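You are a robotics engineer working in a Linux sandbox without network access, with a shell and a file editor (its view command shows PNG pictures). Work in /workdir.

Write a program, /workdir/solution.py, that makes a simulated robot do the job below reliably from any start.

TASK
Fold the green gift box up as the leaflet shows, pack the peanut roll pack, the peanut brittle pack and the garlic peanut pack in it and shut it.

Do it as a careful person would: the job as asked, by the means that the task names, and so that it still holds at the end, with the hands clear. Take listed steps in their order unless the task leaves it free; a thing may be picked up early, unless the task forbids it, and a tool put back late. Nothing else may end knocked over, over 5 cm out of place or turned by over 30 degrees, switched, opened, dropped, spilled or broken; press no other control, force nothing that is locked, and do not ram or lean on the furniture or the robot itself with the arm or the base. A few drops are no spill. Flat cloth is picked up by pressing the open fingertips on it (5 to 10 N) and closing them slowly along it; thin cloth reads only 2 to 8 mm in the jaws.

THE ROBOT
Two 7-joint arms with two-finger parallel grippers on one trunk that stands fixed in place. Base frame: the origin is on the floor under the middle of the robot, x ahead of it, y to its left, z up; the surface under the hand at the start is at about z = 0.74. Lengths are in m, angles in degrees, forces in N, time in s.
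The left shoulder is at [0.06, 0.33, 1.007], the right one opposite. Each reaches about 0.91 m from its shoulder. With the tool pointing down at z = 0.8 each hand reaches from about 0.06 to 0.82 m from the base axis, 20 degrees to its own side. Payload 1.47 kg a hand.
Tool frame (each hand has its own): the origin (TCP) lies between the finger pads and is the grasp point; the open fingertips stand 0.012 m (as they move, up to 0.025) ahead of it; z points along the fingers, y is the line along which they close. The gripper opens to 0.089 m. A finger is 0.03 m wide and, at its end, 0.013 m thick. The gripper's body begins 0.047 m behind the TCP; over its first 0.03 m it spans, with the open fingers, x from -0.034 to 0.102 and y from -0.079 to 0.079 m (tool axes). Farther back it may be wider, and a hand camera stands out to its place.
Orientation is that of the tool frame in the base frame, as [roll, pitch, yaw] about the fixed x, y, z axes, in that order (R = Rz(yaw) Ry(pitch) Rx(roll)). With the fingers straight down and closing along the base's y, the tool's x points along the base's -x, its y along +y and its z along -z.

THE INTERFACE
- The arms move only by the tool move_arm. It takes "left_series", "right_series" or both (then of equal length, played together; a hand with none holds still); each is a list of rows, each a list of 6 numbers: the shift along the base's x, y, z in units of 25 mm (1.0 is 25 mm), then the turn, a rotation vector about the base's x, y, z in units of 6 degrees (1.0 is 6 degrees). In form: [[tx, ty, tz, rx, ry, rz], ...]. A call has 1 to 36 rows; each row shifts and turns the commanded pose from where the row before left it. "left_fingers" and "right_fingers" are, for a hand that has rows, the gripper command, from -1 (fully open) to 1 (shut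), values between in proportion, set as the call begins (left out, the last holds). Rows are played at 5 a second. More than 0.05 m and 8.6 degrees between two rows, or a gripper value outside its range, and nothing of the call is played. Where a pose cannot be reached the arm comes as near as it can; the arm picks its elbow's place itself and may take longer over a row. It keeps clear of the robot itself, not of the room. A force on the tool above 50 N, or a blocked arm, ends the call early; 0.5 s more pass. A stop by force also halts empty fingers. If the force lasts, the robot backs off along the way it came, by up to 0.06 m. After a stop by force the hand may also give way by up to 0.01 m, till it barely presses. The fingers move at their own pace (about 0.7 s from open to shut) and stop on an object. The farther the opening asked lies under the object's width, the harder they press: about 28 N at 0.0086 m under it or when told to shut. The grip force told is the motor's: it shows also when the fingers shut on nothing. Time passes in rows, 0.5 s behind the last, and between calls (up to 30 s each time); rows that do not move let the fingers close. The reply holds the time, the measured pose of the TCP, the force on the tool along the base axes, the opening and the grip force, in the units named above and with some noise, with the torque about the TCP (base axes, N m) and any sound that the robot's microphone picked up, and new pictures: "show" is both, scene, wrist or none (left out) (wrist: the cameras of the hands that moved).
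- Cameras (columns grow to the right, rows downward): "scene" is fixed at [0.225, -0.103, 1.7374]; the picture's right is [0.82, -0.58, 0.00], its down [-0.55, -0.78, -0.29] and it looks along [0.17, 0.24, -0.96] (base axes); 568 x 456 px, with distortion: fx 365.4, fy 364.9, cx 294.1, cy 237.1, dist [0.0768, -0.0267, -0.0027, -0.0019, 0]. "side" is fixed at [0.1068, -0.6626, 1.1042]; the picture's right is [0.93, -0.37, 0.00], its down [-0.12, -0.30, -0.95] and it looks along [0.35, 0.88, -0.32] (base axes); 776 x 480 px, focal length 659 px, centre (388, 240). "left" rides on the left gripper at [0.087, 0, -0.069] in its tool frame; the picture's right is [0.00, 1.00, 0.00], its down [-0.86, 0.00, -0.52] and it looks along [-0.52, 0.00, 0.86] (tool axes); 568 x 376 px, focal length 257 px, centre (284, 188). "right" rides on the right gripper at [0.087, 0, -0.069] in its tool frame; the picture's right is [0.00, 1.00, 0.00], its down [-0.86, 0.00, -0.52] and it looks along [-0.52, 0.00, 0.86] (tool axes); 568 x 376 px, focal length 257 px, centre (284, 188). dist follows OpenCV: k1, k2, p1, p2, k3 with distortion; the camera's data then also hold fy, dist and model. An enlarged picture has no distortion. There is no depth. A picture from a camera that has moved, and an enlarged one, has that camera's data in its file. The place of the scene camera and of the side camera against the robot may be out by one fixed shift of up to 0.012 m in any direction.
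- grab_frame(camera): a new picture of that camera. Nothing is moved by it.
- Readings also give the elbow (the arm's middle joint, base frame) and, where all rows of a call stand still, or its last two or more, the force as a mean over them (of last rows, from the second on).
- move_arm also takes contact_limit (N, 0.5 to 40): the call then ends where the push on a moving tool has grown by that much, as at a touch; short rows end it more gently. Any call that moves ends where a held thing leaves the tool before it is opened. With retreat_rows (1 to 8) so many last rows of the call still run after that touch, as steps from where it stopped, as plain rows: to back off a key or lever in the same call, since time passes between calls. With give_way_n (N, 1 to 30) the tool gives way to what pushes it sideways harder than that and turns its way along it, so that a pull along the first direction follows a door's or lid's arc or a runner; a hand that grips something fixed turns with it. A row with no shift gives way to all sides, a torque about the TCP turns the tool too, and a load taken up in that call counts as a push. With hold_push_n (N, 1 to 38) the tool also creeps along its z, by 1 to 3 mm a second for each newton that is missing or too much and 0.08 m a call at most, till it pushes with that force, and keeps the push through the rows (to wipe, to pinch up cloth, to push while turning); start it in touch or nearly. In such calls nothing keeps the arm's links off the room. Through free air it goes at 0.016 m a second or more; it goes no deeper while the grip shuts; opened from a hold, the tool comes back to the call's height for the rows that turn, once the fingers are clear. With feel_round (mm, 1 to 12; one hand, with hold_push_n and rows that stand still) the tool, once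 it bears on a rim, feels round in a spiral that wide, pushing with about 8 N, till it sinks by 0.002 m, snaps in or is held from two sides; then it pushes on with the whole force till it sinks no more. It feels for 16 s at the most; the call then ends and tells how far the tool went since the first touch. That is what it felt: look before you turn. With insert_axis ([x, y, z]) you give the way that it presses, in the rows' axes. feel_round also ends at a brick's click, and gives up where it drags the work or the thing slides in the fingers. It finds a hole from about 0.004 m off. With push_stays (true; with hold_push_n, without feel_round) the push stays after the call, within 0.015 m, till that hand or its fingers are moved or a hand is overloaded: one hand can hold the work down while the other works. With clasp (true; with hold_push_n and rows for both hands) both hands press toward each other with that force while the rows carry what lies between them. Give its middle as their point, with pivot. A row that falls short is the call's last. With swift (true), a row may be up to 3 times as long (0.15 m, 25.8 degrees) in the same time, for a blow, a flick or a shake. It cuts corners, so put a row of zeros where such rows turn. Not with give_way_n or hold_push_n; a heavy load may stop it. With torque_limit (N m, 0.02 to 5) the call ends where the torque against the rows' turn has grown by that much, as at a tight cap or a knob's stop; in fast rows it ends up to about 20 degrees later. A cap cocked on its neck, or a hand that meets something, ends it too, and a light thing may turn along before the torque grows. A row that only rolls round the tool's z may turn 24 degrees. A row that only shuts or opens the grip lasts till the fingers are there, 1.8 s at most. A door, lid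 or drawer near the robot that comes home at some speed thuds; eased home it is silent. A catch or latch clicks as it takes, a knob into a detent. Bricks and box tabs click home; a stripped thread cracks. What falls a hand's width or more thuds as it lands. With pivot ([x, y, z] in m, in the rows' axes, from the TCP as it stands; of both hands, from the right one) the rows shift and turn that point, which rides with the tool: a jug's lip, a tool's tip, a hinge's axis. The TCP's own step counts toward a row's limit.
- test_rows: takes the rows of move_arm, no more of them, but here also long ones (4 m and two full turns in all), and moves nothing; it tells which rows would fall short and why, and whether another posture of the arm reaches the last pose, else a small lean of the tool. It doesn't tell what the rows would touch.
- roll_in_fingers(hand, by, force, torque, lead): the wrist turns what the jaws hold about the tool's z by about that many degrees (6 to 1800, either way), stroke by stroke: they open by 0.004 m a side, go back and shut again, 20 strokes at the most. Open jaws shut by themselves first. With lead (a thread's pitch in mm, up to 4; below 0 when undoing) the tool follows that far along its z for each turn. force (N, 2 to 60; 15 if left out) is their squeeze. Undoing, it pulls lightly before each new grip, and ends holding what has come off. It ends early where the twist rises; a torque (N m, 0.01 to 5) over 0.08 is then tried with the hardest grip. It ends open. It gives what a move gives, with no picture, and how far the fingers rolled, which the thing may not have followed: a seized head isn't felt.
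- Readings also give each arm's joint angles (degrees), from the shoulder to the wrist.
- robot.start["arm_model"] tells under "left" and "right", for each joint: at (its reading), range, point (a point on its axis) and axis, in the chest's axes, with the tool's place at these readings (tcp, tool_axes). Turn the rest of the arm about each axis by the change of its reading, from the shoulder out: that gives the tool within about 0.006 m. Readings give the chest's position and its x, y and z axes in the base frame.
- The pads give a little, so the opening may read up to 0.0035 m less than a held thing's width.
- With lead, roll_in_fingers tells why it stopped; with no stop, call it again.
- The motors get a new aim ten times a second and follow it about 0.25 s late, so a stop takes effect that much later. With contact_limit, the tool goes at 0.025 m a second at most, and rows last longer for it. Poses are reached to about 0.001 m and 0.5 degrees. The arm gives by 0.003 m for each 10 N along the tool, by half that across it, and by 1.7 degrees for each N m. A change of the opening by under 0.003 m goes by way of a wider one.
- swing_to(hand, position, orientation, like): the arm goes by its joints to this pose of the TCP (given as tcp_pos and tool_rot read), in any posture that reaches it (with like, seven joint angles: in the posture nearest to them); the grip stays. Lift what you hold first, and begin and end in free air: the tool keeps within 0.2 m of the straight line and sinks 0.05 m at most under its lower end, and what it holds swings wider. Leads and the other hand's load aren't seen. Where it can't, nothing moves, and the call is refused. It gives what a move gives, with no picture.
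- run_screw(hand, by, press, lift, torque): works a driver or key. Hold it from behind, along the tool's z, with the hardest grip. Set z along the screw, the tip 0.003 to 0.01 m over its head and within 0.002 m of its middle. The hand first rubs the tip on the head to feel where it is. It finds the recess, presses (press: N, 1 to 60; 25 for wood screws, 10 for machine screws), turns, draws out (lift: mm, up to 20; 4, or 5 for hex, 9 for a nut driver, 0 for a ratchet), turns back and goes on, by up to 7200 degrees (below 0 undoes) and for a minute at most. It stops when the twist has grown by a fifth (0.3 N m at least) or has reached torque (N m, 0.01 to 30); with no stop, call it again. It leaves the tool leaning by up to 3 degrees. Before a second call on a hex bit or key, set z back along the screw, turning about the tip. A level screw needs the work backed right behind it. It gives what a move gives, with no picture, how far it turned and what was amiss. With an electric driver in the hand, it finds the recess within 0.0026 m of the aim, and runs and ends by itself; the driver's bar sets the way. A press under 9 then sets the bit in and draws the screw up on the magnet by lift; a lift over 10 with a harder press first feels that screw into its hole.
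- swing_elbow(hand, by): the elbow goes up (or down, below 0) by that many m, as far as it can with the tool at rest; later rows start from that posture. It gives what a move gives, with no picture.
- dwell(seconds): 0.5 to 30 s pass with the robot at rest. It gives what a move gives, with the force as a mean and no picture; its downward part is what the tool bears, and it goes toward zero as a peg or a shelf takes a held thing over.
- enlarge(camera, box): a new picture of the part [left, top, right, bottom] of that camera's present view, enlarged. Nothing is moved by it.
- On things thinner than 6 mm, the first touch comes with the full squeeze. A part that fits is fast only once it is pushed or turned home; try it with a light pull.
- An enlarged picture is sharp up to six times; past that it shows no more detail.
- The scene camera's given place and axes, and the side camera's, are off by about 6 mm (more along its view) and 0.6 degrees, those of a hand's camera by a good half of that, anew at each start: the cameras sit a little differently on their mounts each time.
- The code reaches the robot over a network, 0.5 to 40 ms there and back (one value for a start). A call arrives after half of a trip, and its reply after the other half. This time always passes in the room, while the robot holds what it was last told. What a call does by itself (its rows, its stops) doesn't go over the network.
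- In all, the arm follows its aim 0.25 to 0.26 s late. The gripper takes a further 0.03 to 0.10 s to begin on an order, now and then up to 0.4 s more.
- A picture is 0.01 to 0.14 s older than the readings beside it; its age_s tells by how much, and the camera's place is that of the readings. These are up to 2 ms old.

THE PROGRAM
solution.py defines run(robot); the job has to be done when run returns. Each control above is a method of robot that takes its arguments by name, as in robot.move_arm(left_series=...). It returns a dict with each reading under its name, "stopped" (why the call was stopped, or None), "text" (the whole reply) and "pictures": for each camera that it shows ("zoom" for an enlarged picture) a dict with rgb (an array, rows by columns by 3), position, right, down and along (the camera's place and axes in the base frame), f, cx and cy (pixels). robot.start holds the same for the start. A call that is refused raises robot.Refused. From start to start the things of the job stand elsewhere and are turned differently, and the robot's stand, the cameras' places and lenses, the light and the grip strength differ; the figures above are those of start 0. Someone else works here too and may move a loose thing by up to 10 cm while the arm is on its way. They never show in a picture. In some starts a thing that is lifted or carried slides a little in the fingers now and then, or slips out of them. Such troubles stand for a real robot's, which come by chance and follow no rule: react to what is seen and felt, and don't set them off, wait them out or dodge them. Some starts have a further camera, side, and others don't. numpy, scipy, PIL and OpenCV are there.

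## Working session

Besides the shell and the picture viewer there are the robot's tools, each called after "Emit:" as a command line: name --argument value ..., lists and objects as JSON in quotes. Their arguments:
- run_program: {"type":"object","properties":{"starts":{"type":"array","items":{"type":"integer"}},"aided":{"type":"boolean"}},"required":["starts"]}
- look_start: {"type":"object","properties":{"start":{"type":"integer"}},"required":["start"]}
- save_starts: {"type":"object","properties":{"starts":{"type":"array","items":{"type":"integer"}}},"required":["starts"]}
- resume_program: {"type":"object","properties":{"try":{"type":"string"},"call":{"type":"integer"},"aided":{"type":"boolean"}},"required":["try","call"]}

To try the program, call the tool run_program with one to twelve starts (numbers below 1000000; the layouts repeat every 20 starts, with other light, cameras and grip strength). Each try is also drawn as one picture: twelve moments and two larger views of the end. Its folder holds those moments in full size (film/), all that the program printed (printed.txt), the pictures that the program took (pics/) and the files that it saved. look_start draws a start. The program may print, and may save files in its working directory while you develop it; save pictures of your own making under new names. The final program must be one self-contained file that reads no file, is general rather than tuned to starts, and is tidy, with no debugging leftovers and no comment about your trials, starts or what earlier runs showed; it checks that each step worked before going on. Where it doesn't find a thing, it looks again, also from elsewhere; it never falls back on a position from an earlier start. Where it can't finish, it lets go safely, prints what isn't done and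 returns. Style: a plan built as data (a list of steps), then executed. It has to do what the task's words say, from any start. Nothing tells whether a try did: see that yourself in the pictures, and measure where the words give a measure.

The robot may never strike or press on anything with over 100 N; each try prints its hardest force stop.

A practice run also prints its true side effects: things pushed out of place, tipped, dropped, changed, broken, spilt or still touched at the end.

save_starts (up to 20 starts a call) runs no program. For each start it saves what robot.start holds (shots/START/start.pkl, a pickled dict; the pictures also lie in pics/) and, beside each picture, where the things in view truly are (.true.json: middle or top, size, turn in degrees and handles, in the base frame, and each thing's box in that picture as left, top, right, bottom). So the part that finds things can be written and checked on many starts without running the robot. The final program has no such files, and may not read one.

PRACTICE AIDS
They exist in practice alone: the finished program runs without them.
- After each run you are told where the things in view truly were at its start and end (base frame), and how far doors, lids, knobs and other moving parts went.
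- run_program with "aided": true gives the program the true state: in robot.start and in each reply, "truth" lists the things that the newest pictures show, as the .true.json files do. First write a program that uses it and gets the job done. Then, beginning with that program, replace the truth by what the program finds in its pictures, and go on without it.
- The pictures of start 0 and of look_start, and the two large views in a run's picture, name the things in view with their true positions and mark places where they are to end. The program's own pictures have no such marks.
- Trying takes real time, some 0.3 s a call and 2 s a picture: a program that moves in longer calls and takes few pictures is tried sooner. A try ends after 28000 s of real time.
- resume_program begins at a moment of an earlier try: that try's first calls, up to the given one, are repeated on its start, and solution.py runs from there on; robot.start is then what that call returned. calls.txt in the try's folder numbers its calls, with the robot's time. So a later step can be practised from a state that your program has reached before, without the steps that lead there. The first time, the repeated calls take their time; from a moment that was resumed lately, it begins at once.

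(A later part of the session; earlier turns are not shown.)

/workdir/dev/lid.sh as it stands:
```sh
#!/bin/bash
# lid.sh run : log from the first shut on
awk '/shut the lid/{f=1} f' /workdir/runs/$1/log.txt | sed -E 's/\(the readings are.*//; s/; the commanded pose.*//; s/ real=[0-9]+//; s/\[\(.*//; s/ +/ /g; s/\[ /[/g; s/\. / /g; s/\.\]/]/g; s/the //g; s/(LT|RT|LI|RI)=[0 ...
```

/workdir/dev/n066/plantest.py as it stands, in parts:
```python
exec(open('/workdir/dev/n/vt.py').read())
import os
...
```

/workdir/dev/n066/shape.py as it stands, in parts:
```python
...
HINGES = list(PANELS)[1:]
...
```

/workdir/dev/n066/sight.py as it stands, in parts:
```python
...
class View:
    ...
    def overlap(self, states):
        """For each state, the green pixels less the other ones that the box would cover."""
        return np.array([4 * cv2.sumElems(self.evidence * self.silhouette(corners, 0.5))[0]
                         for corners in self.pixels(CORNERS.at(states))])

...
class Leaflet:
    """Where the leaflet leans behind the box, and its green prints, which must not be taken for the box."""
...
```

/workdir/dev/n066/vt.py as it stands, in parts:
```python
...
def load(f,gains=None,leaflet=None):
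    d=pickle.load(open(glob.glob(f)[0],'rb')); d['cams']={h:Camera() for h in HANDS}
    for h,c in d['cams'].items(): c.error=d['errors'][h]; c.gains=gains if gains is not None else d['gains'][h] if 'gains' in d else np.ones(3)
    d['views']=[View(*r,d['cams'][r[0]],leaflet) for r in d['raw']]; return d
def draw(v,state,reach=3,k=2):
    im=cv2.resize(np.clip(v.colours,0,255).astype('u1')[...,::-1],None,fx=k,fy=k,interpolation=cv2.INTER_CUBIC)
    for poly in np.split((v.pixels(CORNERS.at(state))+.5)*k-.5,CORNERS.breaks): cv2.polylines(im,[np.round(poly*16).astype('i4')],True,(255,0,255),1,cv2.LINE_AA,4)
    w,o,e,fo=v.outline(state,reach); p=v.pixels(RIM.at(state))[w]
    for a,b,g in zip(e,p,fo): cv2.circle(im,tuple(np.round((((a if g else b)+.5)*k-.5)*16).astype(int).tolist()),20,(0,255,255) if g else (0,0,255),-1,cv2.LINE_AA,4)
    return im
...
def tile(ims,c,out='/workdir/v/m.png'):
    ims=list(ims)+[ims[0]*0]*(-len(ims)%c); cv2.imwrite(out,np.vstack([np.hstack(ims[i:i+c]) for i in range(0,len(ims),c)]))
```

```bash
cd /workdir; for s in 53 40 ; do echo "=== $s"; dev/lid.sh 067_start$s | sed -E 's/ LW=[0-9]+//; s/ RW=[0-9]+//; s/ F=[0-9]+//'; done
```

```text
=== 53

# 487 shut lid t=1056
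  492 lid caught [0 1 1] [-20 53 169] 44.5 =  B=86 L=-6 T=91 (([2.2, -0.1]), -1)
  496 lid held [0 0 1] [-20 14 137] 39.5 =  L=26 T=105 (([2.2, -0.1]), -1)
  500 lid free [0 0 2] [-20 14 136] 39.5 =  B=86 L=26 T=105 (([2.2, -0.1]), -1)
  503 lid [2 0 1] [-21 -13 99] 40.5 =  B=86 L=51 T=113 (([1.2, -0 ]), -1)
  506 lid [-1 0 1] [-21 -19 79] 40.5 =  B=86 L=68 T=107 (([1.3, 4 ]), -1)
  509 lid [0 1 1] [-22 -23 74] 40.5 =  B=86 L=74 T=101 (([1.3, 3 ]), -1)
  514 lid open jaws [0 1 1] [-20 -46 71] 73.7 =  B=86 L=74 T=99 (([0.1, -5 ]), 1)
  517 halt [0 0 -1] [-21 -45 201] 73.4 [1 11 42 107 -11 63 139] [-76 76 111 143 -84 84 -110] =  L=42 T=70 (([0.8, -14 ]), 4)
 > 523 look q0.89 [497 -24 -84] moved [2.4 -13.6] 4 F93 B86 L42 T70 LW84 RW91 | E[1.6 0.3] -0 
# 523 open lid again t=1090
  526 lid raised [0 -1 0] [-21 29 173] 0.0 =  B=86 L=19 T=59 (([-1.1, 3.7]), 0)
  533 lid thrown back [0 0 0] [-21 134 139] 0.0 =  L=18 T=65 (([-1., 63]), -1)
 > 542 look q0.78 [548 -18 -85] moved [-0.7 50.6] -1 F93 B88 L25 T58 LW87 RW91 | E[0.5 -0.4] 0 L=29 T=55 
# 542 open lid again t=1127
  545 lid raised [0 0 -1] [-22 32 178] 0.1 =  B=86 L=15 T=55 (([-1.3, 3.5]), 0)
  549 halt [0 -1 0] [-22 32 178] 0.1 [-1 29 38 90 -13 62 134] [-50 74 90 129 -98 75 -103] =  L=9 T=54 (([-3 , 39.8]), -4)
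 > 559 look q0.93 [586 -12 -89] moved [-2.3 38.8] -4 F93 B86 L22 T55 LW87 RW91 | E[0.8 -0.9] 0 
# 559 open lid again t=1158
  562 lid raised [0 0 1] [-19 38 181] 0.3 =  B=86 L=9 T=54 (([-0.7, 1.9]), 0)
  566 halt [-1 0 -1] [-19 38 181] 0.3 [4 37 34 75 -14 68 128] [-44 71 87 122 -96 72 -100] =  B=86 L=3 T=53 (([-1.1, 29.9]), 1)
 > 576 look q0.89 [616 -11 -88] moved [0.1 29.8] 0 F93 B85 L17 T54 LW87 RW91 | E[1.2 -1.1] -0 
# 576 open lid again t=1187
  579 lid raised [0 -1 0] [-20 40 182] 0.0 =  B=86 L=3 T=54 (([-1.2, 1.1]), 0)
  583 halt [0 0 1] [-20 40 182] 0.0 [8 44 30 63 -15 74 126] [-42 70 85 116 -94 71 -105] =  B=86 L=-6 T=54 (([0.1, 12.1]), 1)
 > 593 look q0.92 [628 -12 -87] moved [0.8 11.9] 2 F93 B79 L17 T52 LW84 RW91 | E[0.8 -0.2] 0 L=7 
=== 40

# 523 shut lid t=1108
  528 lid caught [1 0 1] [-20 56 169] 43.7 =  B=86 L=-7 T=92 (([0.5, -0.2]), 0)
  532 lid held [0 -1 2] [-19 14 138] 41.5 =  B=86 L=28 T=107 (([0.5, -0.2]), 0)
  536 lid free [0 -2 3] [-19 14 138] 42.2 =  B=85 L=28 T=107 (([0.5, -0.2]), 0)
  539 lid [-1 -1 1] [-21 -12 99] 40.0 =  B=86 L=54 T=109 (([-0.2, 5.2]), 0)
  542 lid [-1 1 1] [-21 -20 80] 41.3 =  B=86 L=70 T=101 (([-0.9, 6.4]), 0)
  545 lid [1 -1 2] [-20 -24 73] 40.2 =  B=86 L=76 T=96 (([-0.2, 5.2]), 0)
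  550 lid open jaws [0 1 2] [-20 -44 72] 75.0 =  B=86 L=74 T=96 (([-0.1, -2.1]), 1)
  553 halt [1 0 0] [-20 -46 201] 74.5 [-34 -30 54 134 24 64 112] [-53 39 98 132 -66 54 -113] =  L=72 T=97 (([-0.1, -2.1]), 1)
 > 560 look q0.69 [459 148 -74] moved [-1.3 -1.8] 1 F89 B86 L-18 T69 LW93 RW93 | E[-1.2 0.3] 0 L=72 T=97 
# 560 shut lid t=1145
  565 lid caught [0 0 1] [-20 50 167] 43.9 =  B=85 L=92 T=87 (([1.2, 17.4]), 5)
 !! 569 stopped in row 2 (right hand): held thing left tool
  570 lid held [1 0 0] [-19 15 137] 39.9 =  L=92 T=87 (([1.2, 17.4]), 5)
  574 lid free [0 0 0] [-19 15 137] 39.9 =  B=85 L=92 T=87 (([0.2, 17.7]), 5)
  577 lid [0 0 1] [-21 -10 99] 39.9 =  B=85 L=92 T=87 (([0.2, 17.7]), 5)
  580 lid [-1 0 0] [-20 -18 79] 39.9 =  B=85 L=92 T=87 (([0.2, 17.7]), 5)
  583 lid [-1 0 -1] [-21 -22 74] 39.9 =  B=85 L=92 T=87 (([0.2, 17.7]), 5)
  588 lid open jaws [0 0 0] [-19 -44 72] 73.9 =  B=85 L=92 T=87 (([0.2, 17.7]), 5)
  591 halt [-1 1 -1] [-20 -44 201] 73.9 [-33 -30 54 134 24 64 113] [-56 30 98 132 -56 46 -119] =  L=92 T=87 (([0.2, 17.7]), 5)
 > 598 look q0.77 [476 155 -68] moved [-1.4 18.1] 5 F90 B86 L-17 T69 LW93 RW93 | E[-1.6 0.6] 1 L=92 T=87 
# 598 move box to a handy place for lid t=1182
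 > 611 look q0.95 [497 144 -84] moved [-4.3 -2.2] 1 F91 B90 L126 T69 LW93 RW92 | E[-1.1 -0.4] 0 L=91 T=88 
# 611 shut lid t=1206
 !! 613 stopped in row 8 (left hand): force on tool passed its limit at 50 N 
  613 halt [0 -1 3] [-18 7 57] 44.4 [-14 16 35 127 -14 40 127] [-19 37 76 116 -64 57 -98] =  B=91 L=91 T=88 (([1.1, 0.4]), 0)
 > 620 look q0.96 [497 145 -84] moved [-0.7 -0.2] -0 F90 B90 L127 T69 LW93 RW92 | E[-0.7 0.2] 0 L=91 T=88 
```

```bash
cd /workdir; ls runs/067_start53/*.jpg | xargs -n1 basename | tr '\n' ' '; ls runs/067_start41/s*.jpg | wc -l;  cat dev/n/vt.py
```

```text
p278_halt.jpg p492_lid_caught.jpg p496_lid_held.jpg p500_lid_free.jpg p503_lid.jpg p506_lid.jpg p509_lid.jpg p514_lid_open_jaws.jpg p517_halt.jpg p526_lid_raised.jpg p533_lid_thrown_back.jpg p545_lid_raised.jpg p549_halt.jpg p562_lid_raised.jpg p566_halt.jpg p579_lid_raised.jpg p583_halt.jpg s279_halt.jpg s493_lid_caught.jpg s497_lid_held.jpg s501_lid_free.jpg s504_lid.jpg s507_lid.jpg s510_lid.jpg s515_lid_open_jaws.jpg s518_halt.jpg s527_lid_raised.jpg s534_lid_thrown_back.jpg s546_lid_raised.jpg s550_halt.jpg s563_lid_raised.jpg s567_halt.jpg s580_lid_raised.jpg s584_halt.jpg 57
# dev: offline vision tests on k*.pk2
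import sys,glob,pickle,time,re,numpy as np,cv2
D='/workdir/dev/n/'
exec(''.join(open(D+f).read() for f in ('head.py','rig.py','shape.py','folds.py','place.py','sight.py','job.py')))
np.set_printoptions(precision=2,suppress=True,linewidth=220)
def load(f,gains=None,leaflet=None):
    d=pickle.load(open(glob.glob(f)[0],'rb')); d['cams']={h:Camera() for h in HANDS}
    for h,c in d['cams'].items(): c.error=d['errors'][h]; c.gains=gains if gains is not None else d['gains'][h] if 'gains' in d else np.ones(3)
    d['views']=[View(*r,d['cams'][r[0]],leaflet) for r in d['raw']]; return d
def draw(v,state,reach=3,k=2):
    im=cv2.resize(np.clip(v.colours,0,255).astype('u1')[...,::-1],None,fx=k,fy=k,interpolation=cv2.INTER_CUBIC)
    for poly in np.split((v.pixels(CORNERS.at(state))+.5)*k-.5,CORNERS.breaks): cv2.polylines(im,[np.round(poly*16).astype('i4')],True,(255,0,255),1,cv2.LINE_AA,4)
    w,o,e,fo=v.outline(state,reach); p=v.pixels(RIM.at(state))[w]
    for a,b,g in zip(e,p,fo): cv2.circle(im,tuple(np.round((((a if g else b)+.5)*k-.5)*16).astype(int).tolist()),20,(0,255,255) if g else (0,0,255),-1,cv2.LINE_AA,4)
    return im
def topview(V,free,step=.0035):
    X,Y=np.meshgrid(np.arange(.9,.12,-step),np.arange(.65,-.55,-step),indexing='ij'); P=np.stack([X,Y,X*0+TABLE],-1); acc=0; n=0
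    for v in V:
        px=v.pixels(P); w=sample(v.clear,px)[...,None]*1.; acc=acc+w*np.stack([sample(v.colours[...,k],px) for k in (2,1,0)],-1); n=n+w
    im=(acc/np.maximum(n,1)).astype('u1'); F=ndimage.map_coordinates(free*1.,[(X-.1)/.005,(Y+.6)/.005],order=1)>.5
    im[F^ndimage.binary_erosion(F)]=(255,255,0); return im
def tile(ims,c,out='/workdir/v/m.png'):
    ims=list(ims)+[ims[0]*0]*(-len(ims)%c); cv2.imwrite(out,np.vstack([np.hstack(ims[i:i+c]) for i in range(0,len(ims),c)]))
```

```bash
cd /workdir; cat > dev/mont.py <<'E'
import sys,cv2,numpy as np
run,c,w=sys.argv[1],int(sys.argv[2]),int(sys.argv[3])
import glob
ims=[]
for n in sys.argv[4:]:
    f=glob.glob(f'/workdir/runs/{run}/{n}*.jpg')[0]; im=cv2.imread(f); im=cv2.resize(im,(w,int(w*.68)),interpolation=cv2.INTER_AREA); cv2.putText(im,f.split('/')[-1][:-4],(4,14),0,.5,(0,0,255),1); ims.append(im)
ims+= [ims[0]*0]*(-len(ims)%c)
cv2.imwrite('/workdir/v/m.png',np.vstack([np.hstack(ims[i:i+c]) for i in range(0,len(ims),c)]))
E
python3 dev/mont.py 067_start53 3 480 s497 s504 s507 s510 s515 s518 s527 s534 s550
```

```text
(no output)
```

View /workdir/v/m.png

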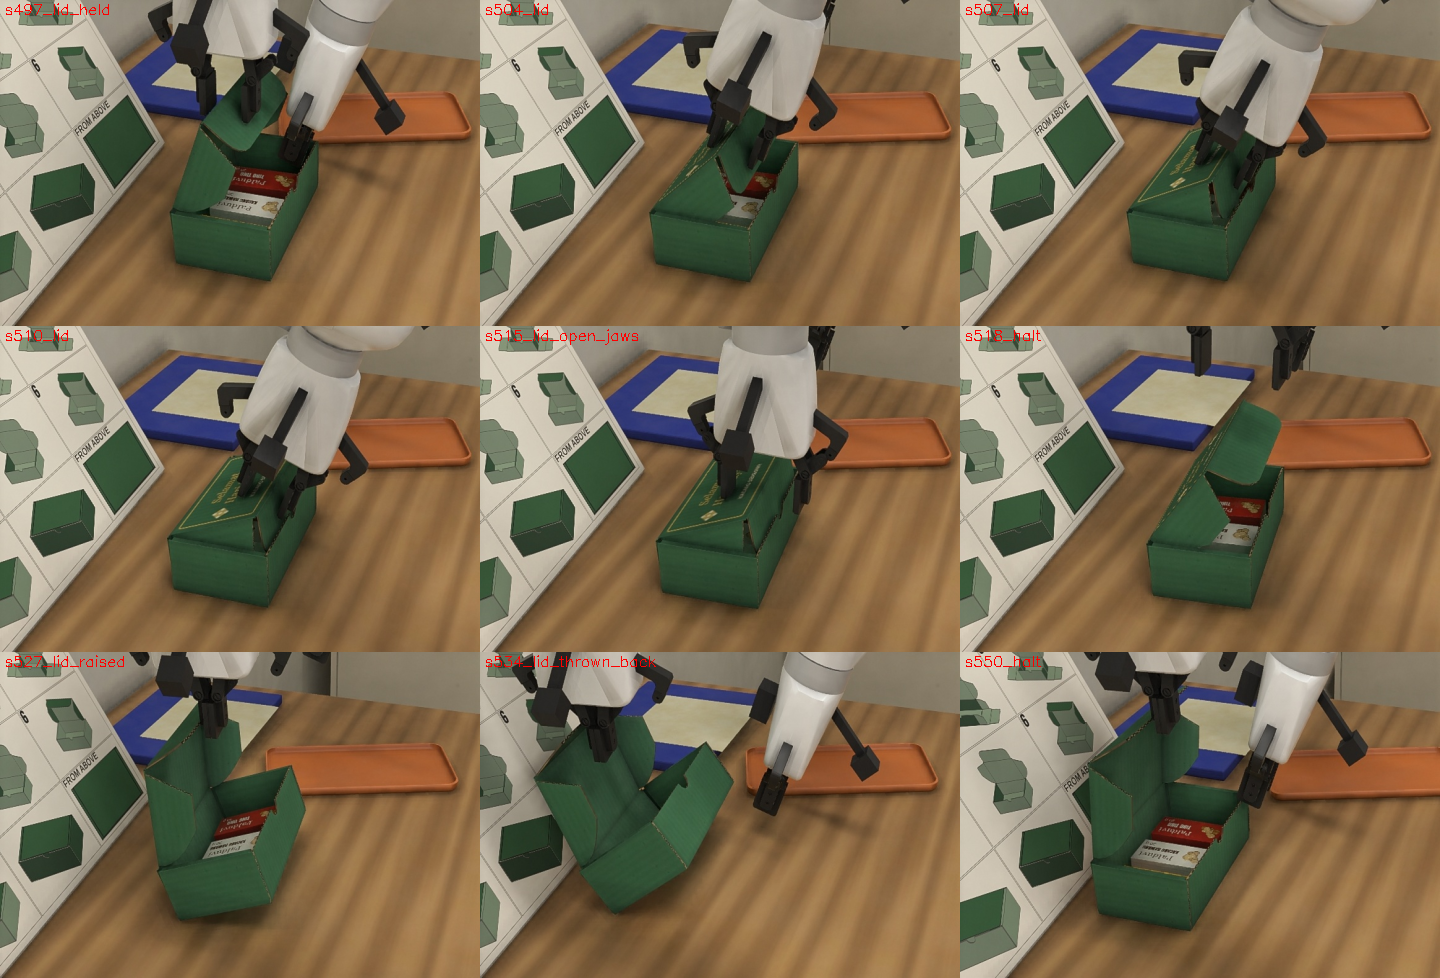

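```bash
cd /workdir; ls runs/067_start40/k5*.pk2 runs/067_start40/k6*; python3 - <<'E'
exec(open('/workdir/dev/n/vt.py').read())
j=pickle.load(open('/workdir/runs/067_start40/j560.pk','rb')); L=Leaflet.__new__(Leaflet); L.__dict__.update(j['leaflet'])
ims=[]
for f in ('067_start40/k560*','067_start43/k500*'):
    d=load('/workdir/runs/'+f,leaflet=L if '40' in f else None); s=d['state']
    ims+=[draw(v,s,k=1) for v in d['views']]
    i=3+HINGES.index('lid'); S=np.tile(s,(12,1)); S[:,i]=np.arange(-20,145,15)[:12].tolist()+[s[i]]*(12-len(np.arange(-20,145,15)))
    print(S[:,i]); print([v.overlap(S)-v.overlap(S).max() for v in d['views']])
tile(ims,2)
E
```

```text
runs/067_start40/k509_foldleftlid.pk2
runs/067_start40/k523_foldtuckflap.pk2
runs/067_start40/k560_shutlid.pk2
runs/067_start40/k598_shutlid.pk2
runs/067_start40/k611_moveboxto.pk2
runs/067_start40/k620_shutlid.pk2
[-20.    -5.    10.    25.    40.    55.    70.    85.   100.   115.   130.   -17.82]
[array([-1930.62, -2165.97, -3053.29, -3306.96, -2778.5 , -1850.85,  -578.89,   -37.88,     0.  ,     0.  ,     0.  , -1908.01]), array([-7267.64, -6685.04, -5680.  , -3784.  , -1325.31,  -275.44,   -27.44,  -344.  ,  -376.  ,  -128.  ,     0.  , -7155.75])]
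[-20.    -5.    10.    25.    40.    55.    70.    85.   100.   115.   130.   122.25]
[array([-2287.23, -2094.64, -2757.47, -3062.21, -2530.8 , -1717.55,  -523.71,    -7.08,     0.  ,     0.  ,    -8.  ,     0.  ]), array([-3672.78, -4403.34, -4675.07, -3090.87,  -667.24,  -339.24,   -23.24,  -408.  ,  -408.  ,    -4.  ,     0.  ,     0.  ])]
```

View /workdir/v/m.png

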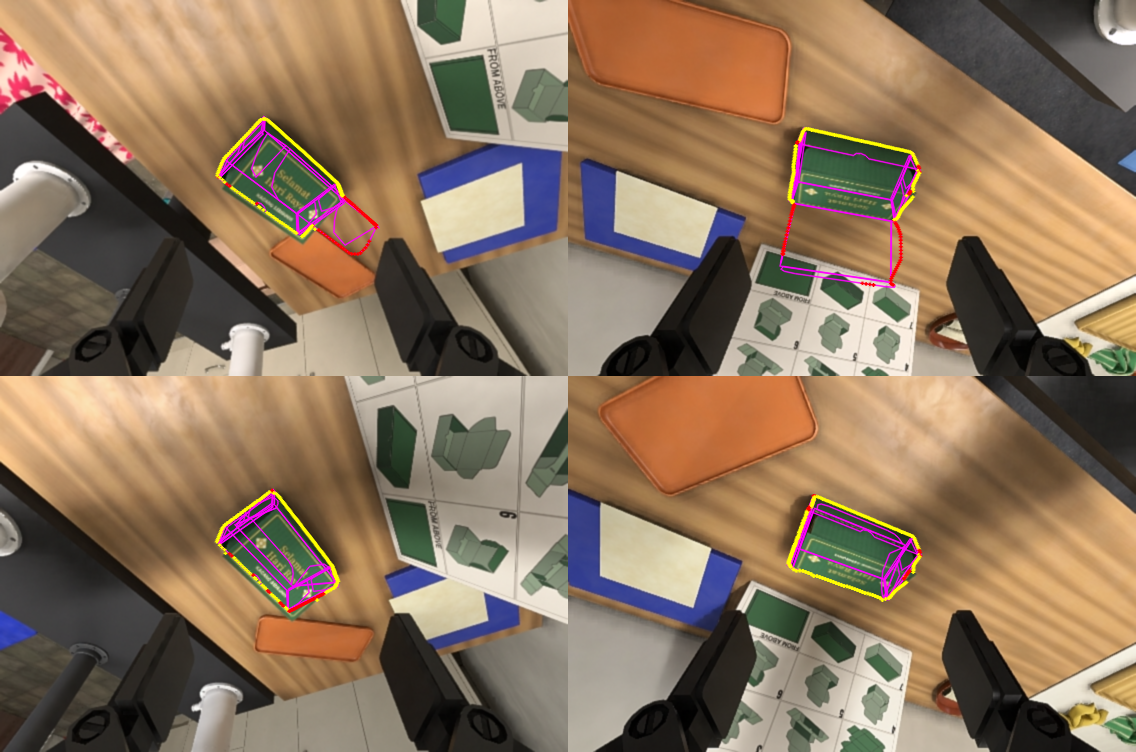

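```bash
cd /workdir; for s in 54 55 56 59 41; do echo "=== $s"; dev/lid.sh 067_start$s | sed -E 's/ LW=[0-9]+//; s/ RW=[0-9]+//; s/ F=[0-9]+//; s/\(\(//; s/\)\)?//g; s/ LW[0-9]+ RW[0-9]+//' | awk 'NR<=12 || /#|>|home/' | cut -c1-110 | head -24; done
```

```text
=== 54

# 482 shut lid t=1048
  487 lid caught [0 0 0] [-20 52 168] 44.1 =  B=87 L=-4 T=90 [-0.2, -1 ], 0
  491 lid held [0 0 2] [-20 15 137] 40.6 =  B=87 L=18 T=108 [-0.2, -1 ], 0
  495 lid free [1 0 2] [-20 14 137] 40.6 =  B=87 L=18 T=108 [-0.2, -1 ], 0
  498 lid [0 0 1] [-20 -12 99] 40.7 =  B=87 L=49 T=117 [-1.2, -0.9], 0
  501 lid [0 -1 2] [-19 -19 79] 40.7 =  B=87 L=65 T=115 [-1.2, 0.1], 0
  504 lid [0 1 0] [-19 -24 73] 40.7 =  B=87 L=72 T=109 [-0.2, -1 ], 0
  509 lid open jaws [1 0 2] [-19 -46 72] 74.1 =  B=87 L=71 T=96 [-0.6, -8 ], 0
  512 halt [0 1 0] [-20 -46 201] 74.1 [-8 -6 31 123 2 59 115] [-49 36 94 128 -63 55 -104] =  L=71 T=96 [-0.6, 
 > 518 look q0.62 [516 134 -87] moved [-2 -7.5] 0 F91 B89 L-14 T69 | E[-1.5 0.5] 0 L=71 T=96 
# 518 shut lid t=1082
 > 554 look q0.91 [535 138 -81] moved [-2.6 18.9] 6 F88 B95 L130 T69 | E[-1 1.3] -0 B=87 L=90 T=88 
=== 55

# 508 shut lid t=1078
  513 lid caught [1 0 0] [-20 52 169] 43.9 =  L=-4 B=88 T=88 [0.5, 1.3], 1
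  517 lid held [1 0 1] [-19 14 136] 37.4 =  L=19 T=109 [0.5, 1.3], 0
  521 lid free [0 -1 1] [-20 15 137] 40.0 =  L=18 B=88 T=108 [0.5, 1.3], 0
  524 lid [0 0 2] [-20 -12 98] 40.4 =  L=49 B=88 T=116 [-0.5, 1.4], 0
  527 lid [0 0 0] [-20 -19 79] 40.4 =  L=66 B=88 T=112 [-0.3, 3.4], 1
  530 lid [0 1 1] [-20 -24 73] 40.7 =  L=72 B=88 T=106 [-0.4, 2.4], 1
  535 lid open jaws [0 1 2] [-20 -44 72] 74.3 =  L=70 B=88 T=100 [0.6, -6.7], 2
  538 halt [0 1 0] [-20 -45 200] 73.2 [6 -4 29 122 0 59 131] [-56 89 113 139 -91 99 -105] =  L=70 T=100 [0.6, 
 > 544 look q0.65 [477 53 -82] moved [-0.9 -7.6] 2 F88 B89 L-17 T70 | E[-1.5 -0.9] 0 L=70 T=100 
# 544 shut lid t=1111
 > 581 look q0.88 [502 57 -79] moved [0.2 24.9] 3 F92 B87 L114 T74 | E[-0.9 -1.2] -0 L=93 T=86 
=== 56

# 509 shut lid t=1068
  514 lid caught [-1 0 0] [-20 53 168] 44.2 =  B=87 L=-5 T=90 [1.1, -0.7], 0
  518 lid held [0 -1 0] [-19 15 138] 38.3 =  L=18 T=109 [1.1, -0.7], 0
  522 lid free [-1 0 1] [-20 14 137] 39.8 =  B=87 L=18 T=108 [1.1, -0.7], 0
  525 lid [1 -1 1] [-19 -12 99] 40.5 =  B=87 L=49 T=117 [1.1, -0.7], 0
  528 lid [0 1 1] [-20 -19 79] 40.9 =  B=87 L=65 T=114 [0.3, 1.4], 0
  531 lid [0 0 2] [-20 -23 74] 40.9 =  B=87 L=72 T=108 [0.3, 1.4], 0
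  536 lid open jaws [-1 1 0] [-19 -44 72] 74.7 =  B=87 L=71 T=95 [0.5, -6.6], 0
  539 halt [0 -1 0] [-19 -45 201] 74.1 [17 -4 19 122 -1 59 133] [-57 90 114 141 -91 101 -104] =  L=70 T=95 [0.
 > 546 look q0.67 [472 48 -84] moved [1.2 -6.4] -0 F89 B89 L-21 T70 | E[0.7 0.3] -0 L=70 T=95 
# 546 shut lid t=1104
 > 584 look q0.93 [463 59 -69] moved [-11.5 -8.6] 15 F86 B88 L107 T75 | E[0.7 1.5] -0 L=94 T=85 
=== 59

# 501 shut lid t=1089
  506 lid caught [0 1 1] [-20 52 168] 43.8 =  B=87 L=-7 T=92 [0.2, 0.7], 0
  510 lid held [0 0 1] [-20 15 138] 40.7 =  B=87 L=25 T=107 [0.2, 0.7], 0
  514 lid free [-1 0 0] [-21 14 138] 39.7 =  B=87 L=23 T=105 [0.2, 0.7], 0
  517 lid [0 -1 2] [-20 -11 99] 40.0 =  B=87 L=48 T=118 [1.2, 0.6], 0
  520 lid [2 0 1] [-20 -19 80] 40.4 =  B=87 L=64 T=115 [0.2, 0.7], 0
  523 lid [0 0 1] [-20 -23 75] 40.4 =  B=87 L=71 T=109 [0.2, 0.7], 0
  528 lid open jaws [0 1 2] [-21 -44 73] 74.0 =  B=87 L=71 T=99 [0.7, -5.4], 1
  531 halt [0 0 0] [-20 -45 201] 73.7 [-37 -24 54 131 21 62 101] [-48 35 97 130 -63 56 -102] =  L=71 T=99 [0.6
 > 537 look q0.61 [479 160 -84] moved [-0.4 -6.2] 1 F89 B88 L-15 T70 | E[-1 0.2] -0 L=71 T=99 
# 537 shut lid t=1123
 > 574 look q0.93 [497 160 -81] moved [1.5 18 ] 4 F91 B97 L114 T73 | E[-1.4 -0.6] -1 B=87 L=93 T=86 
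=== 41

# 508 shut lid t=1097
  513 lid caught [0 1 1] [-19 54 169] 43.7 =  B=86 L=-7 T=91 [-0.1, 0.1], 0
  517 lid held [-1 -1 4] [-20 15 139] 42.8 =  B=86 L=26 T=107 [-0.1, 0.1], 0
  521 lid free [-2 -1 3] [-20 15 139] 42.3 =  B=86 L=26 T=106 [-0.1, 0.1], 0
  524 lid [0 1 2] [-19 -11 99] 39.8 =  B=86 L=60 T=81 [1.3, 21.2], -3
  527 lid [0 2 0] [-20 -18 80] 39.8 =  B=86 L=73 T=76 [1.3, 21.2], -3
  530 lid [0 2 0] [-20 -22 74] 39.8 =  B=86 L=77 T=70 [1.1, 20.2], -2
  535 lid open jaws [0 0 1] [-19 -44 73] 74.2 =  L=76 T=70 [1.7, 11 ], 1
  538 halt [0 -1 0] [-19 -44 202] 74.2 [-85 20 119 127 -22 63 145] [-58 39 100 133 -66 55 -109] =  L=44 T=70 [
 > 544 look q0.89 [495 119 -79] moved [1.3 7.1] 1 F90 B87 L44 T69 | E[0.1 -0.9] 1 
# 544 open lid again t=1131
 > 563 look q0.82 [548 128 -80] moved [0.6 53.8] -1 F90 B92 L24 T64 | E[-0.1 -0.9] 1 B=86 L=31 T=55 
# 563 open lid again t=1170
 > 580 look q0.77 [592 138 -85] moved [-3 44.6] -5 F90 B89 L23 T64 | E[-0.5 -1.4] -0 B=86 L=28 T=58 
# 580 open lid again t=1202
 > 597 look q0.86 [616 141 -85] moved [-0.2 24.6] 0 F90 B87 L16 T70 | E[0.3 -0.9] 0 T=56 
# 597 open lid again t=1232
 > 616 look q0.92 [616 142 -85] moved [-1.7 0.4] 0 F90 B86 L-5 T54 | E[-0.4 -0.6] 0 
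# 616 move box to a handy place for lid t=1267
 > 629 look q0.93 [491 111 -80] moved [-0.4 1 ] 0 F90 B87 L-6 T51 | E[-0.6 -0 ] 0 
# 629 fold tuck flap t=1290
 > 643 look q0.95 [490 110 -79] moved [0.1 -0.8] 0 F90 B88 L-18 T69 | E[-0.5 -0.9] -0 
# 643 shut lid t=1321
```

```bash
cd /workdir; grep -B4 -A3 "limit at 50" runs/067_start40/log.txt | head -12 | cut -c1-220; for s in 55 59; do echo == $s; grep -B6 -A3 "limit at 50" runs/067_start$s/log.txt | cut -c1-220; done; echo; grep -A22 "put the roll" runs/067_start49/log.txt | head -30 | cut -c1-200
```

```text
survey q1.00 [473. 225.  19.] (array([-0.1,  0.7]), np.float64(0.5))
# 15 move the box to a handy place for the long walls t=30 real=61
   !! 24 stopped in row 8 (left hand): the force on the tool passed its limit at 50 N (the readings are from after the stop); the commanded pose is now the measured one
   . 24 halt [-1  0  2] [ 0 -1  2] [ 81 251   1] [  -1 -148    1] 0.0 0.1 [-88.  40.  67. 132. -57.  47. -62.] [  4.  62.  57.  83. -57.  67. -26.]
   = 26  (array([ -3.7, -19.6]), -11)
 > 38 look q1.00 [473. 225.  20.] moved [ 0.4 -0. ] 0  |  E[0.6 0.7] -0  
--
 > 598 look q0.77 [476. 155. -68.] moved [-1.4 18.1] 5 F90 B86 L-17 T69 LW93 RW93 |  E[-1.6  0.6] 1 L=92 T=87 [('r', [-59, 2, 12], 90, 0), ('b', [61, 3, 12], 90, 0), ('p', [0, 4, 12], 90, 0)]
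# 598 move the box to a handy place for the lid t=1182 real=2018
 > 611 look q0.95 [497. 144. -84.] moved [-4.3 -2.2] 1 F91 B90 L126 T69 LW93 RW92 |  E[-1.1 -0.4] 0 L=91 T=88 [('r', [-59, 4, 12], 91, 0), ('b', [62, 5, 12], 91, 0), ('p', [1, 6, 12], 90, 0)]
# 611 shut the lid t=1206 real=2053
   !! 613 stopped in row 8 (left hand): the force on the tool passed its limit at 50 N (the readings are from after the stop); the commanded pose is now the measured one
== 55
 > 214 look q0.77 [534.  71. -87.] moved [-0.9  0.4] -0 F71 B65 L9 T6 LFE76 LBE76 LO42 LI31 RBE79 |  E[-0.2 -0.5] 0  
# 214 stand the right inner wall up t=486 real=891
   e 218 left [-24.  19.  32. 128. -19.  38. 115.] [-61.  49.  75. 124. -61.  60. 142.]
 > 237 look q0.74 [534.  71. -87.] moved [ 0.3 -0.7] -0 F71 B65 L8 T6 LFE77 LBE77 LO51 LI33 RBE79 RI43 |  E[ 0.2 -0.2] -0  
# 237 raise the right outer wall t=534 real=981
   e 242 left [-16.  33.  41. 119. -19.  31. -52.] [-38.  56.  68. 115. -58.  48. -28.]
   !! 247 stopped in row 1 (left hand): the force on the tool passed its limit at 50 N (the readings are from after the stop); the commanded pose is now the measured one
   . 247 halt [0 1 1] [0 0 2] [-15   4   4] [155 -19  31] 49.9 2.4 [-38.  57.  67. 115. -59.  48. -28.] [-20.  37.  52. 114. -39.  49.  51.]
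   = 249 LBE=76 B=64 LO=51 LFE=76 RFE=84 F=69 RT=8 RI=80 RBE=78 (array([-0.2,  1.2]), 0)
 > 261 look q0.72 [534.  71. -87.] moved [-0.5  0.6] -0 F70 B65 L9 T6 LFE77 LBE77 LO58 LI23 RBE79 RI44 |  E[-0.3 -0.6] -0 LO=51 LI=30 
== 59
 > 209 look q0.89 [472. 318. -92.] moved [-1.6  0.9] -0 F71 B68 T7 LFE76 LBE78 LO41 LI30 RFE79 RBE81 |  E[-0.8 -0.6] 0  
# 209 stand the right inner wall up t=491 real=846
   e 213 left [-78.  25.  54. 129. -34.  40.  89.] [-96.  51.  77. 126. -63.  60. 106.]
 > 233 look q0.91 [472. 320. -92.] moved [-2.1 -0.4] 0 F70 B69 T7 LFE76 LBE77 LO53 LI28 RFE78 RBE83 RI41 |  E[-0.9  0.1] 0  
# 233 raise the right outer wall t=540 real=936
   e 238 left [-69.  25.  60. 138. -18.  33. -86.] [-84.  50.  76. 135. -53.  48. -61.]
   !! 243 stopped in row 1 (left hand): the force on the tool passed its limit at 50 N (the readings are from after the stop); the commanded pose is now the measured one
   . 243 halt [1 0 1] [ 0 -1  0] [-14   3   4] [157 -21  29] 50.0 2.2 [-82.  50.  74. 135. -54.  47. -61.] [ 12.  62.  61.  82. -55.  69.  82.]
   = 245 LBE=76 LO=51 B=66 LFE=75 F=69 RFE=77 RBE=81 RO=4 RT=9 RI=77 (array([2.9, 1. ]), 0)
 > 257 look q0.91 [473. 318. -92.] moved [1.8 1. ] -1 F70 B68 T7 LFE76 LBE78 LO52 LI29 RFE78 RI42 |  E[-1.  0.] -0  

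# 344 put the roll pack in the box t=742 real=1252
   pack 347 roll [ 667.8 -209.9] 7 m0.93 h0.02 ([0.665, -0.211, 0.754], -173.0, 0)
   pack 350 roll [ 665.6 -210.4] 7 m0.97 h0.02 ([0.665, -0.211, 0.754], -173.0, 0)
   . 352 halt [-1  0  0] [0 1 1] [-291   -3  279] [280 163  23] 88.8 60.1 [-40. -21.  32. 122.  11.  76.  48.] [ -43.   99.  100.   95. -104.   95. -136.]
   = 354 B=84 RT=89 RI=92 RW=38 (array([ 0.7, -0.7]), 0)
 > 361 look q0.92 [479.  52. -85.] moved [0.1 0.1] 0 F88 B86 T5 RW37 |  E[-0.7  0.9] 0  
# 361 put the roll pack in the box t=763 real=1285
   pack 364 roll [ 662.9 -240.7] 3 m0.93 h0.02 ([0.661, -0.241, 0.754], -177.0, 0)
   pack 367 roll [ 661.4 -240.5] 4 m0.97 h0.02 ([0.661, -0.241, 0.754], -177.0, 0)
   . 369 halt [1 0 0] [0 1 1] [-291   -1  279] [306 155  23] 88.8 60.0 [-41. -21.  34. 122.  12.  76.  48.] [ -47.  100.  100.   98. -104.   96. -135.]
   = 371 LT=88 RT=89 RI=92 RW=38 (array([ 0.7, -0.9]), 0)
 > 378 look q0.92 [479.  52. -85.] moved [-0.1  0.2] -0 F88 B86 T5 RW37 |  E[-0.8  1. ] 0  
# 378 put the roll pack in the box t=786 real=1317
   pack 381 roll [ 663.2 -240.3] 4 m0.93 h0.02 ([0.661, -0.241, 0.754], -177.0, 0)
   pack 384 roll [ 661.5 -240.4] 3 m0.97 h0.02 ([0.661, -0.241, 0.754], -177.0, 0)
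   . 386 halt [ 0 -1 -1] [ 0 -1  1] [-289   -1  279] [308 157  23] 88.8 60.0 [-43. -21.  35. 121.  12.  77.  48.] [ -47.   99.  100.   98. -104.   95. -135.]
   = 388 LT=88 RT=89 RI=92 RW=38 (array([ 0.8, -1. ]), 0)
 > 395 look q0.93 [479.  52. -85.] moved [ 0.  -0.3] 0 F88 B86 T5 RW37 |  E[-0.8  0.7] 0  
# 395 put the roll pack in the box t=807 real=1348
   pack 398 roll [ 662.9 -240.5] 3 m0.93 h0.02 ([0.661, -0.241, 0.754], -177.0, 0)
   pack 401 roll [ 661.6 -240.7] 3 m0.97 h0.02 ([0.661, -0.241, 0.754], -177.0, 0)
   . 403 halt [1 0 0] [-1  0  1] [-288   -2  278] [307 155  23] 88.8 59.6 [-44. -22.  36. 122.  12.  77.  47.] [ -47.   99.  100.   98. -103.   95. -135.]
   = 405 LT=88 RT=89 RI=92 RW=38 (array([ 0.8, -0.7]), 0)
 > 412 look q0.93 [479.  52. -85.] moved [0.1 0. ] -0 F88 B86 T5 RW37 |  E[-0.6  0.8] 0  
```

```bash
cd /workdir; for f in runs/0[5-6]*/log.txt; do awk -v f=${f#runs/} '/^#/{s=$0; n0=$2} /limit at/{l=$0; getline; print substr(f,1,11), substr(s,1,36), "+" ($2-n0), substr(l,index(l,"row"),22), substr($0,index($0,"halt")+5)}' $f; done | sed -E 's/ +/ /g; s/\. / /g; s/\[ /[/g; s/the //g' | cut -c1-210 | tail -40; python3 dev/mont.py 067_start41 3 480 s514 s518 s525
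```

```text
059_start13 # 32 move box to a handy place f +7 row 3 (right hand): th [0 1 0] [0 0 1] [29 290 0] [27 -135 0] 0.1 0.2 [-5 60 48 78 -49 61 -119.] [2 6 57 154 -8 25 57.]
059_start3/ # 342 roll left inner wall over +12 row 8 (left hand): [1 -1 6] [0 0 0] [-72 28 46] [85 -13 31] 33.2 6.5 [-32 32 66 137 -113 45 -55.] [-36 50 74 124 -75 54 -103.]
059_start8/ # 603 shut lid t=1332 real=2445 +18 row 3 (left hand): 621 home [0 -1 5] [0 0 0] [-15 -49 86] [192 -45 150] 79.5 30.0
059_start8/ # 630 shut lid t=1398 real=2589 +17 row 6 (left hand): [0 -2 7] [0 1 0] [-15 -47 84] [191 -43 150] 86.6 30.2 [114 14 -69 133 14 40 141.] [-87 55 115 149 -69 59 -123.]
059_start8/ # 630 shut lid t=1398 real=2589 +25 row 3 (left hand): 55 look q0.87 [387 -2 -74.] moved [3.3 -49.7] 2 F84 B88 L13 T102 LW66 RW66 | E[0.2 1 ] 0 L=8 LT=95 RT=94 RI=86 [('r', [-61, -3, 12], 88, 0), ('
060_start20 # 21 move box to a handy place f +9 row 5 (left hand): [0 2 1] [-1 -1 1] [46 274 1] [13 -132 1] 0.0 0.1 [-77 17 50 142 -33 31 -74.] [10 62 53 78 -53 67 -34.]
060_start25 # 269 raise right outer wall t=5 +8 row 1 (left hand): [0 0 0] [0 0 0] [-15 3 4] [155 -19 30] 49.4 1.9 [-20 29 39 126 -13 28 -63.] [-8 33 45 114 -33 46 55.]
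060_start32 # 21 move box to a handy place f +8 row 3 (left hand): [-2 2 1] [-1 -2 2] [39 281 1] [22 -126 1] 0.0 0.0 [-50 -2 23 160 -4 22 -88.] [-104 -58 134 81 41 60 -91.]
060_start32 # 44 move box to a handy place f +9 row 5 (left hand): [0 2 2] [-1 -1 2] [62 283 1] [14 -121 1] 0.3 0.0 [-40 2 13 156 -6 22 -92.] [11 59 51 82 -50 64 -38.]
060_start38 # 21 move box to a handy place f +14 row 1 (right hand): th ! 35 right hand out of reach, approached as far as arm can: row 13 (row 13: arm is stretched; short by 0.008 m and 0.0 degrees)
062_start40 # 15 move box to a handy place f +10 row 7 (left hand): [-1 0 1] [-3 -1 3] [71 256 1] [1 -146 0] 0.0 0.0 [-73 22 49 137 -36 34 -75.] [5 63 57 82 -56 68 -27.]
062_start40 # 40 move box to a handy place f +11 row 7 (left hand): [0 1 -1] [-1 -3 1] [72 259 1] [6 -143 0] 0.0 0.0 [-73 22 49 136 -36 34 -75.] [6 63 56 80 -56 68 -28.]
062_start40 # 67 move box to a handy place f +11 row 4 (left hand): [-1 1 2] [-1 -2 2] [41 276 1] [24 -132 1] 0.0 0.2 [-79 17 52 143 -32 30 -72.] [9 67 58 72 -58 71 -38.]
062_start50 # 453 shut lid t=984 real=1655 +30 row 11 (right hand): t 83 look q0.67 [507 26 -87.] moved [3.4 -0.6] -1 F92 B82 L80 T70 LW92 RW94 | E[-0.8 -0.4] -1 L=88 T=90 [('r', [-52, 1, 12], 91, 0), ('b', [43
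062_start51 # 15 move box to a handy place f +8 row 3 (right hand): th [-1 -1 2] [-1 0 0] [27 294 1] [28 -134 0] 0.0 0.4 [-25 52 50 96 -49 55 -102.] [-1 7 50 152 -11 26 25.]
062_start51 # 36 move box to a handy place f +8 row 5 (left hand): [-1 0 0] [0 -1 1] [-158 76 0] [159 76 0] 0.1 0.1 [-75 28 88 156 -54 38 4.] [6 35 28 109 -27 42 -74.]
062_start51 # 57 raise front wall t=111 real +6 row 4 (right hand): th [0 0 0] [0 1 1] [28 295 1] [29 -136 1] 0.1 0.1 [-28 56 55 95 -54 59 -100.] [-1 6 50 152 -10 26 25.]
062_start51 # 96 stand tuck flap up t=197 re +8 row 8 (right hand): th [-1 0 1] [1 0 2] [28 281 1] [27 -74 0] 0.0 0.0 [-25 51 50 98 -49 55 -102.] [7 16 40 141 -22 28 33.]
062_start51 # 117 stand tuck flap up t=238 r +7 row 7 (right hand): th [-2 -2 2] [1 1 1] [28 282 1] [27 -86 1] 0.0 0.1 [-28 55 56 97 -55 58 -100.] [8 11 39 148 -25 20 37.]
067_start40 # 15 move box to a handy place f +9 row 8 (left hand): [-1 0 2] [0 -1 2] [81 251 1] [-1 -148 1] 0.0 0.1 [-88 40 67 132 -57 47 -62.] [4 62 57 83 -57 67 -26.]
067_start40 # 611 shut lid t=1206 real=2053 +2 row 8 (left hand): [0 -1 3] [0 1 -1] [-18 7 57] [91 -36 128] 44.4 34.7 [-14 16 35 127 -14 40 127.] [-19 37 76 116 -64 57 -98.]
067_start55 # 237 raise right outer wall t=5 +10 row 1 (left hand): [0 1 1] [0 0 2] [-15 4 4] [155 -19 31] 49.9 2.4 [-38 57 67 115 -59 48 -28.] [-20 37 52 114 -39 49 51.]
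067_start59 # 233 raise right outer wall t=5 +10 row 1 (left hand): [1 0 1] [0 -1 0] [-14 3 4] [157 -21 29] 50.0 2.2 [-82 50 74 135 -54 47 -61.] [12 62 61 82 -55 69 82.]
```

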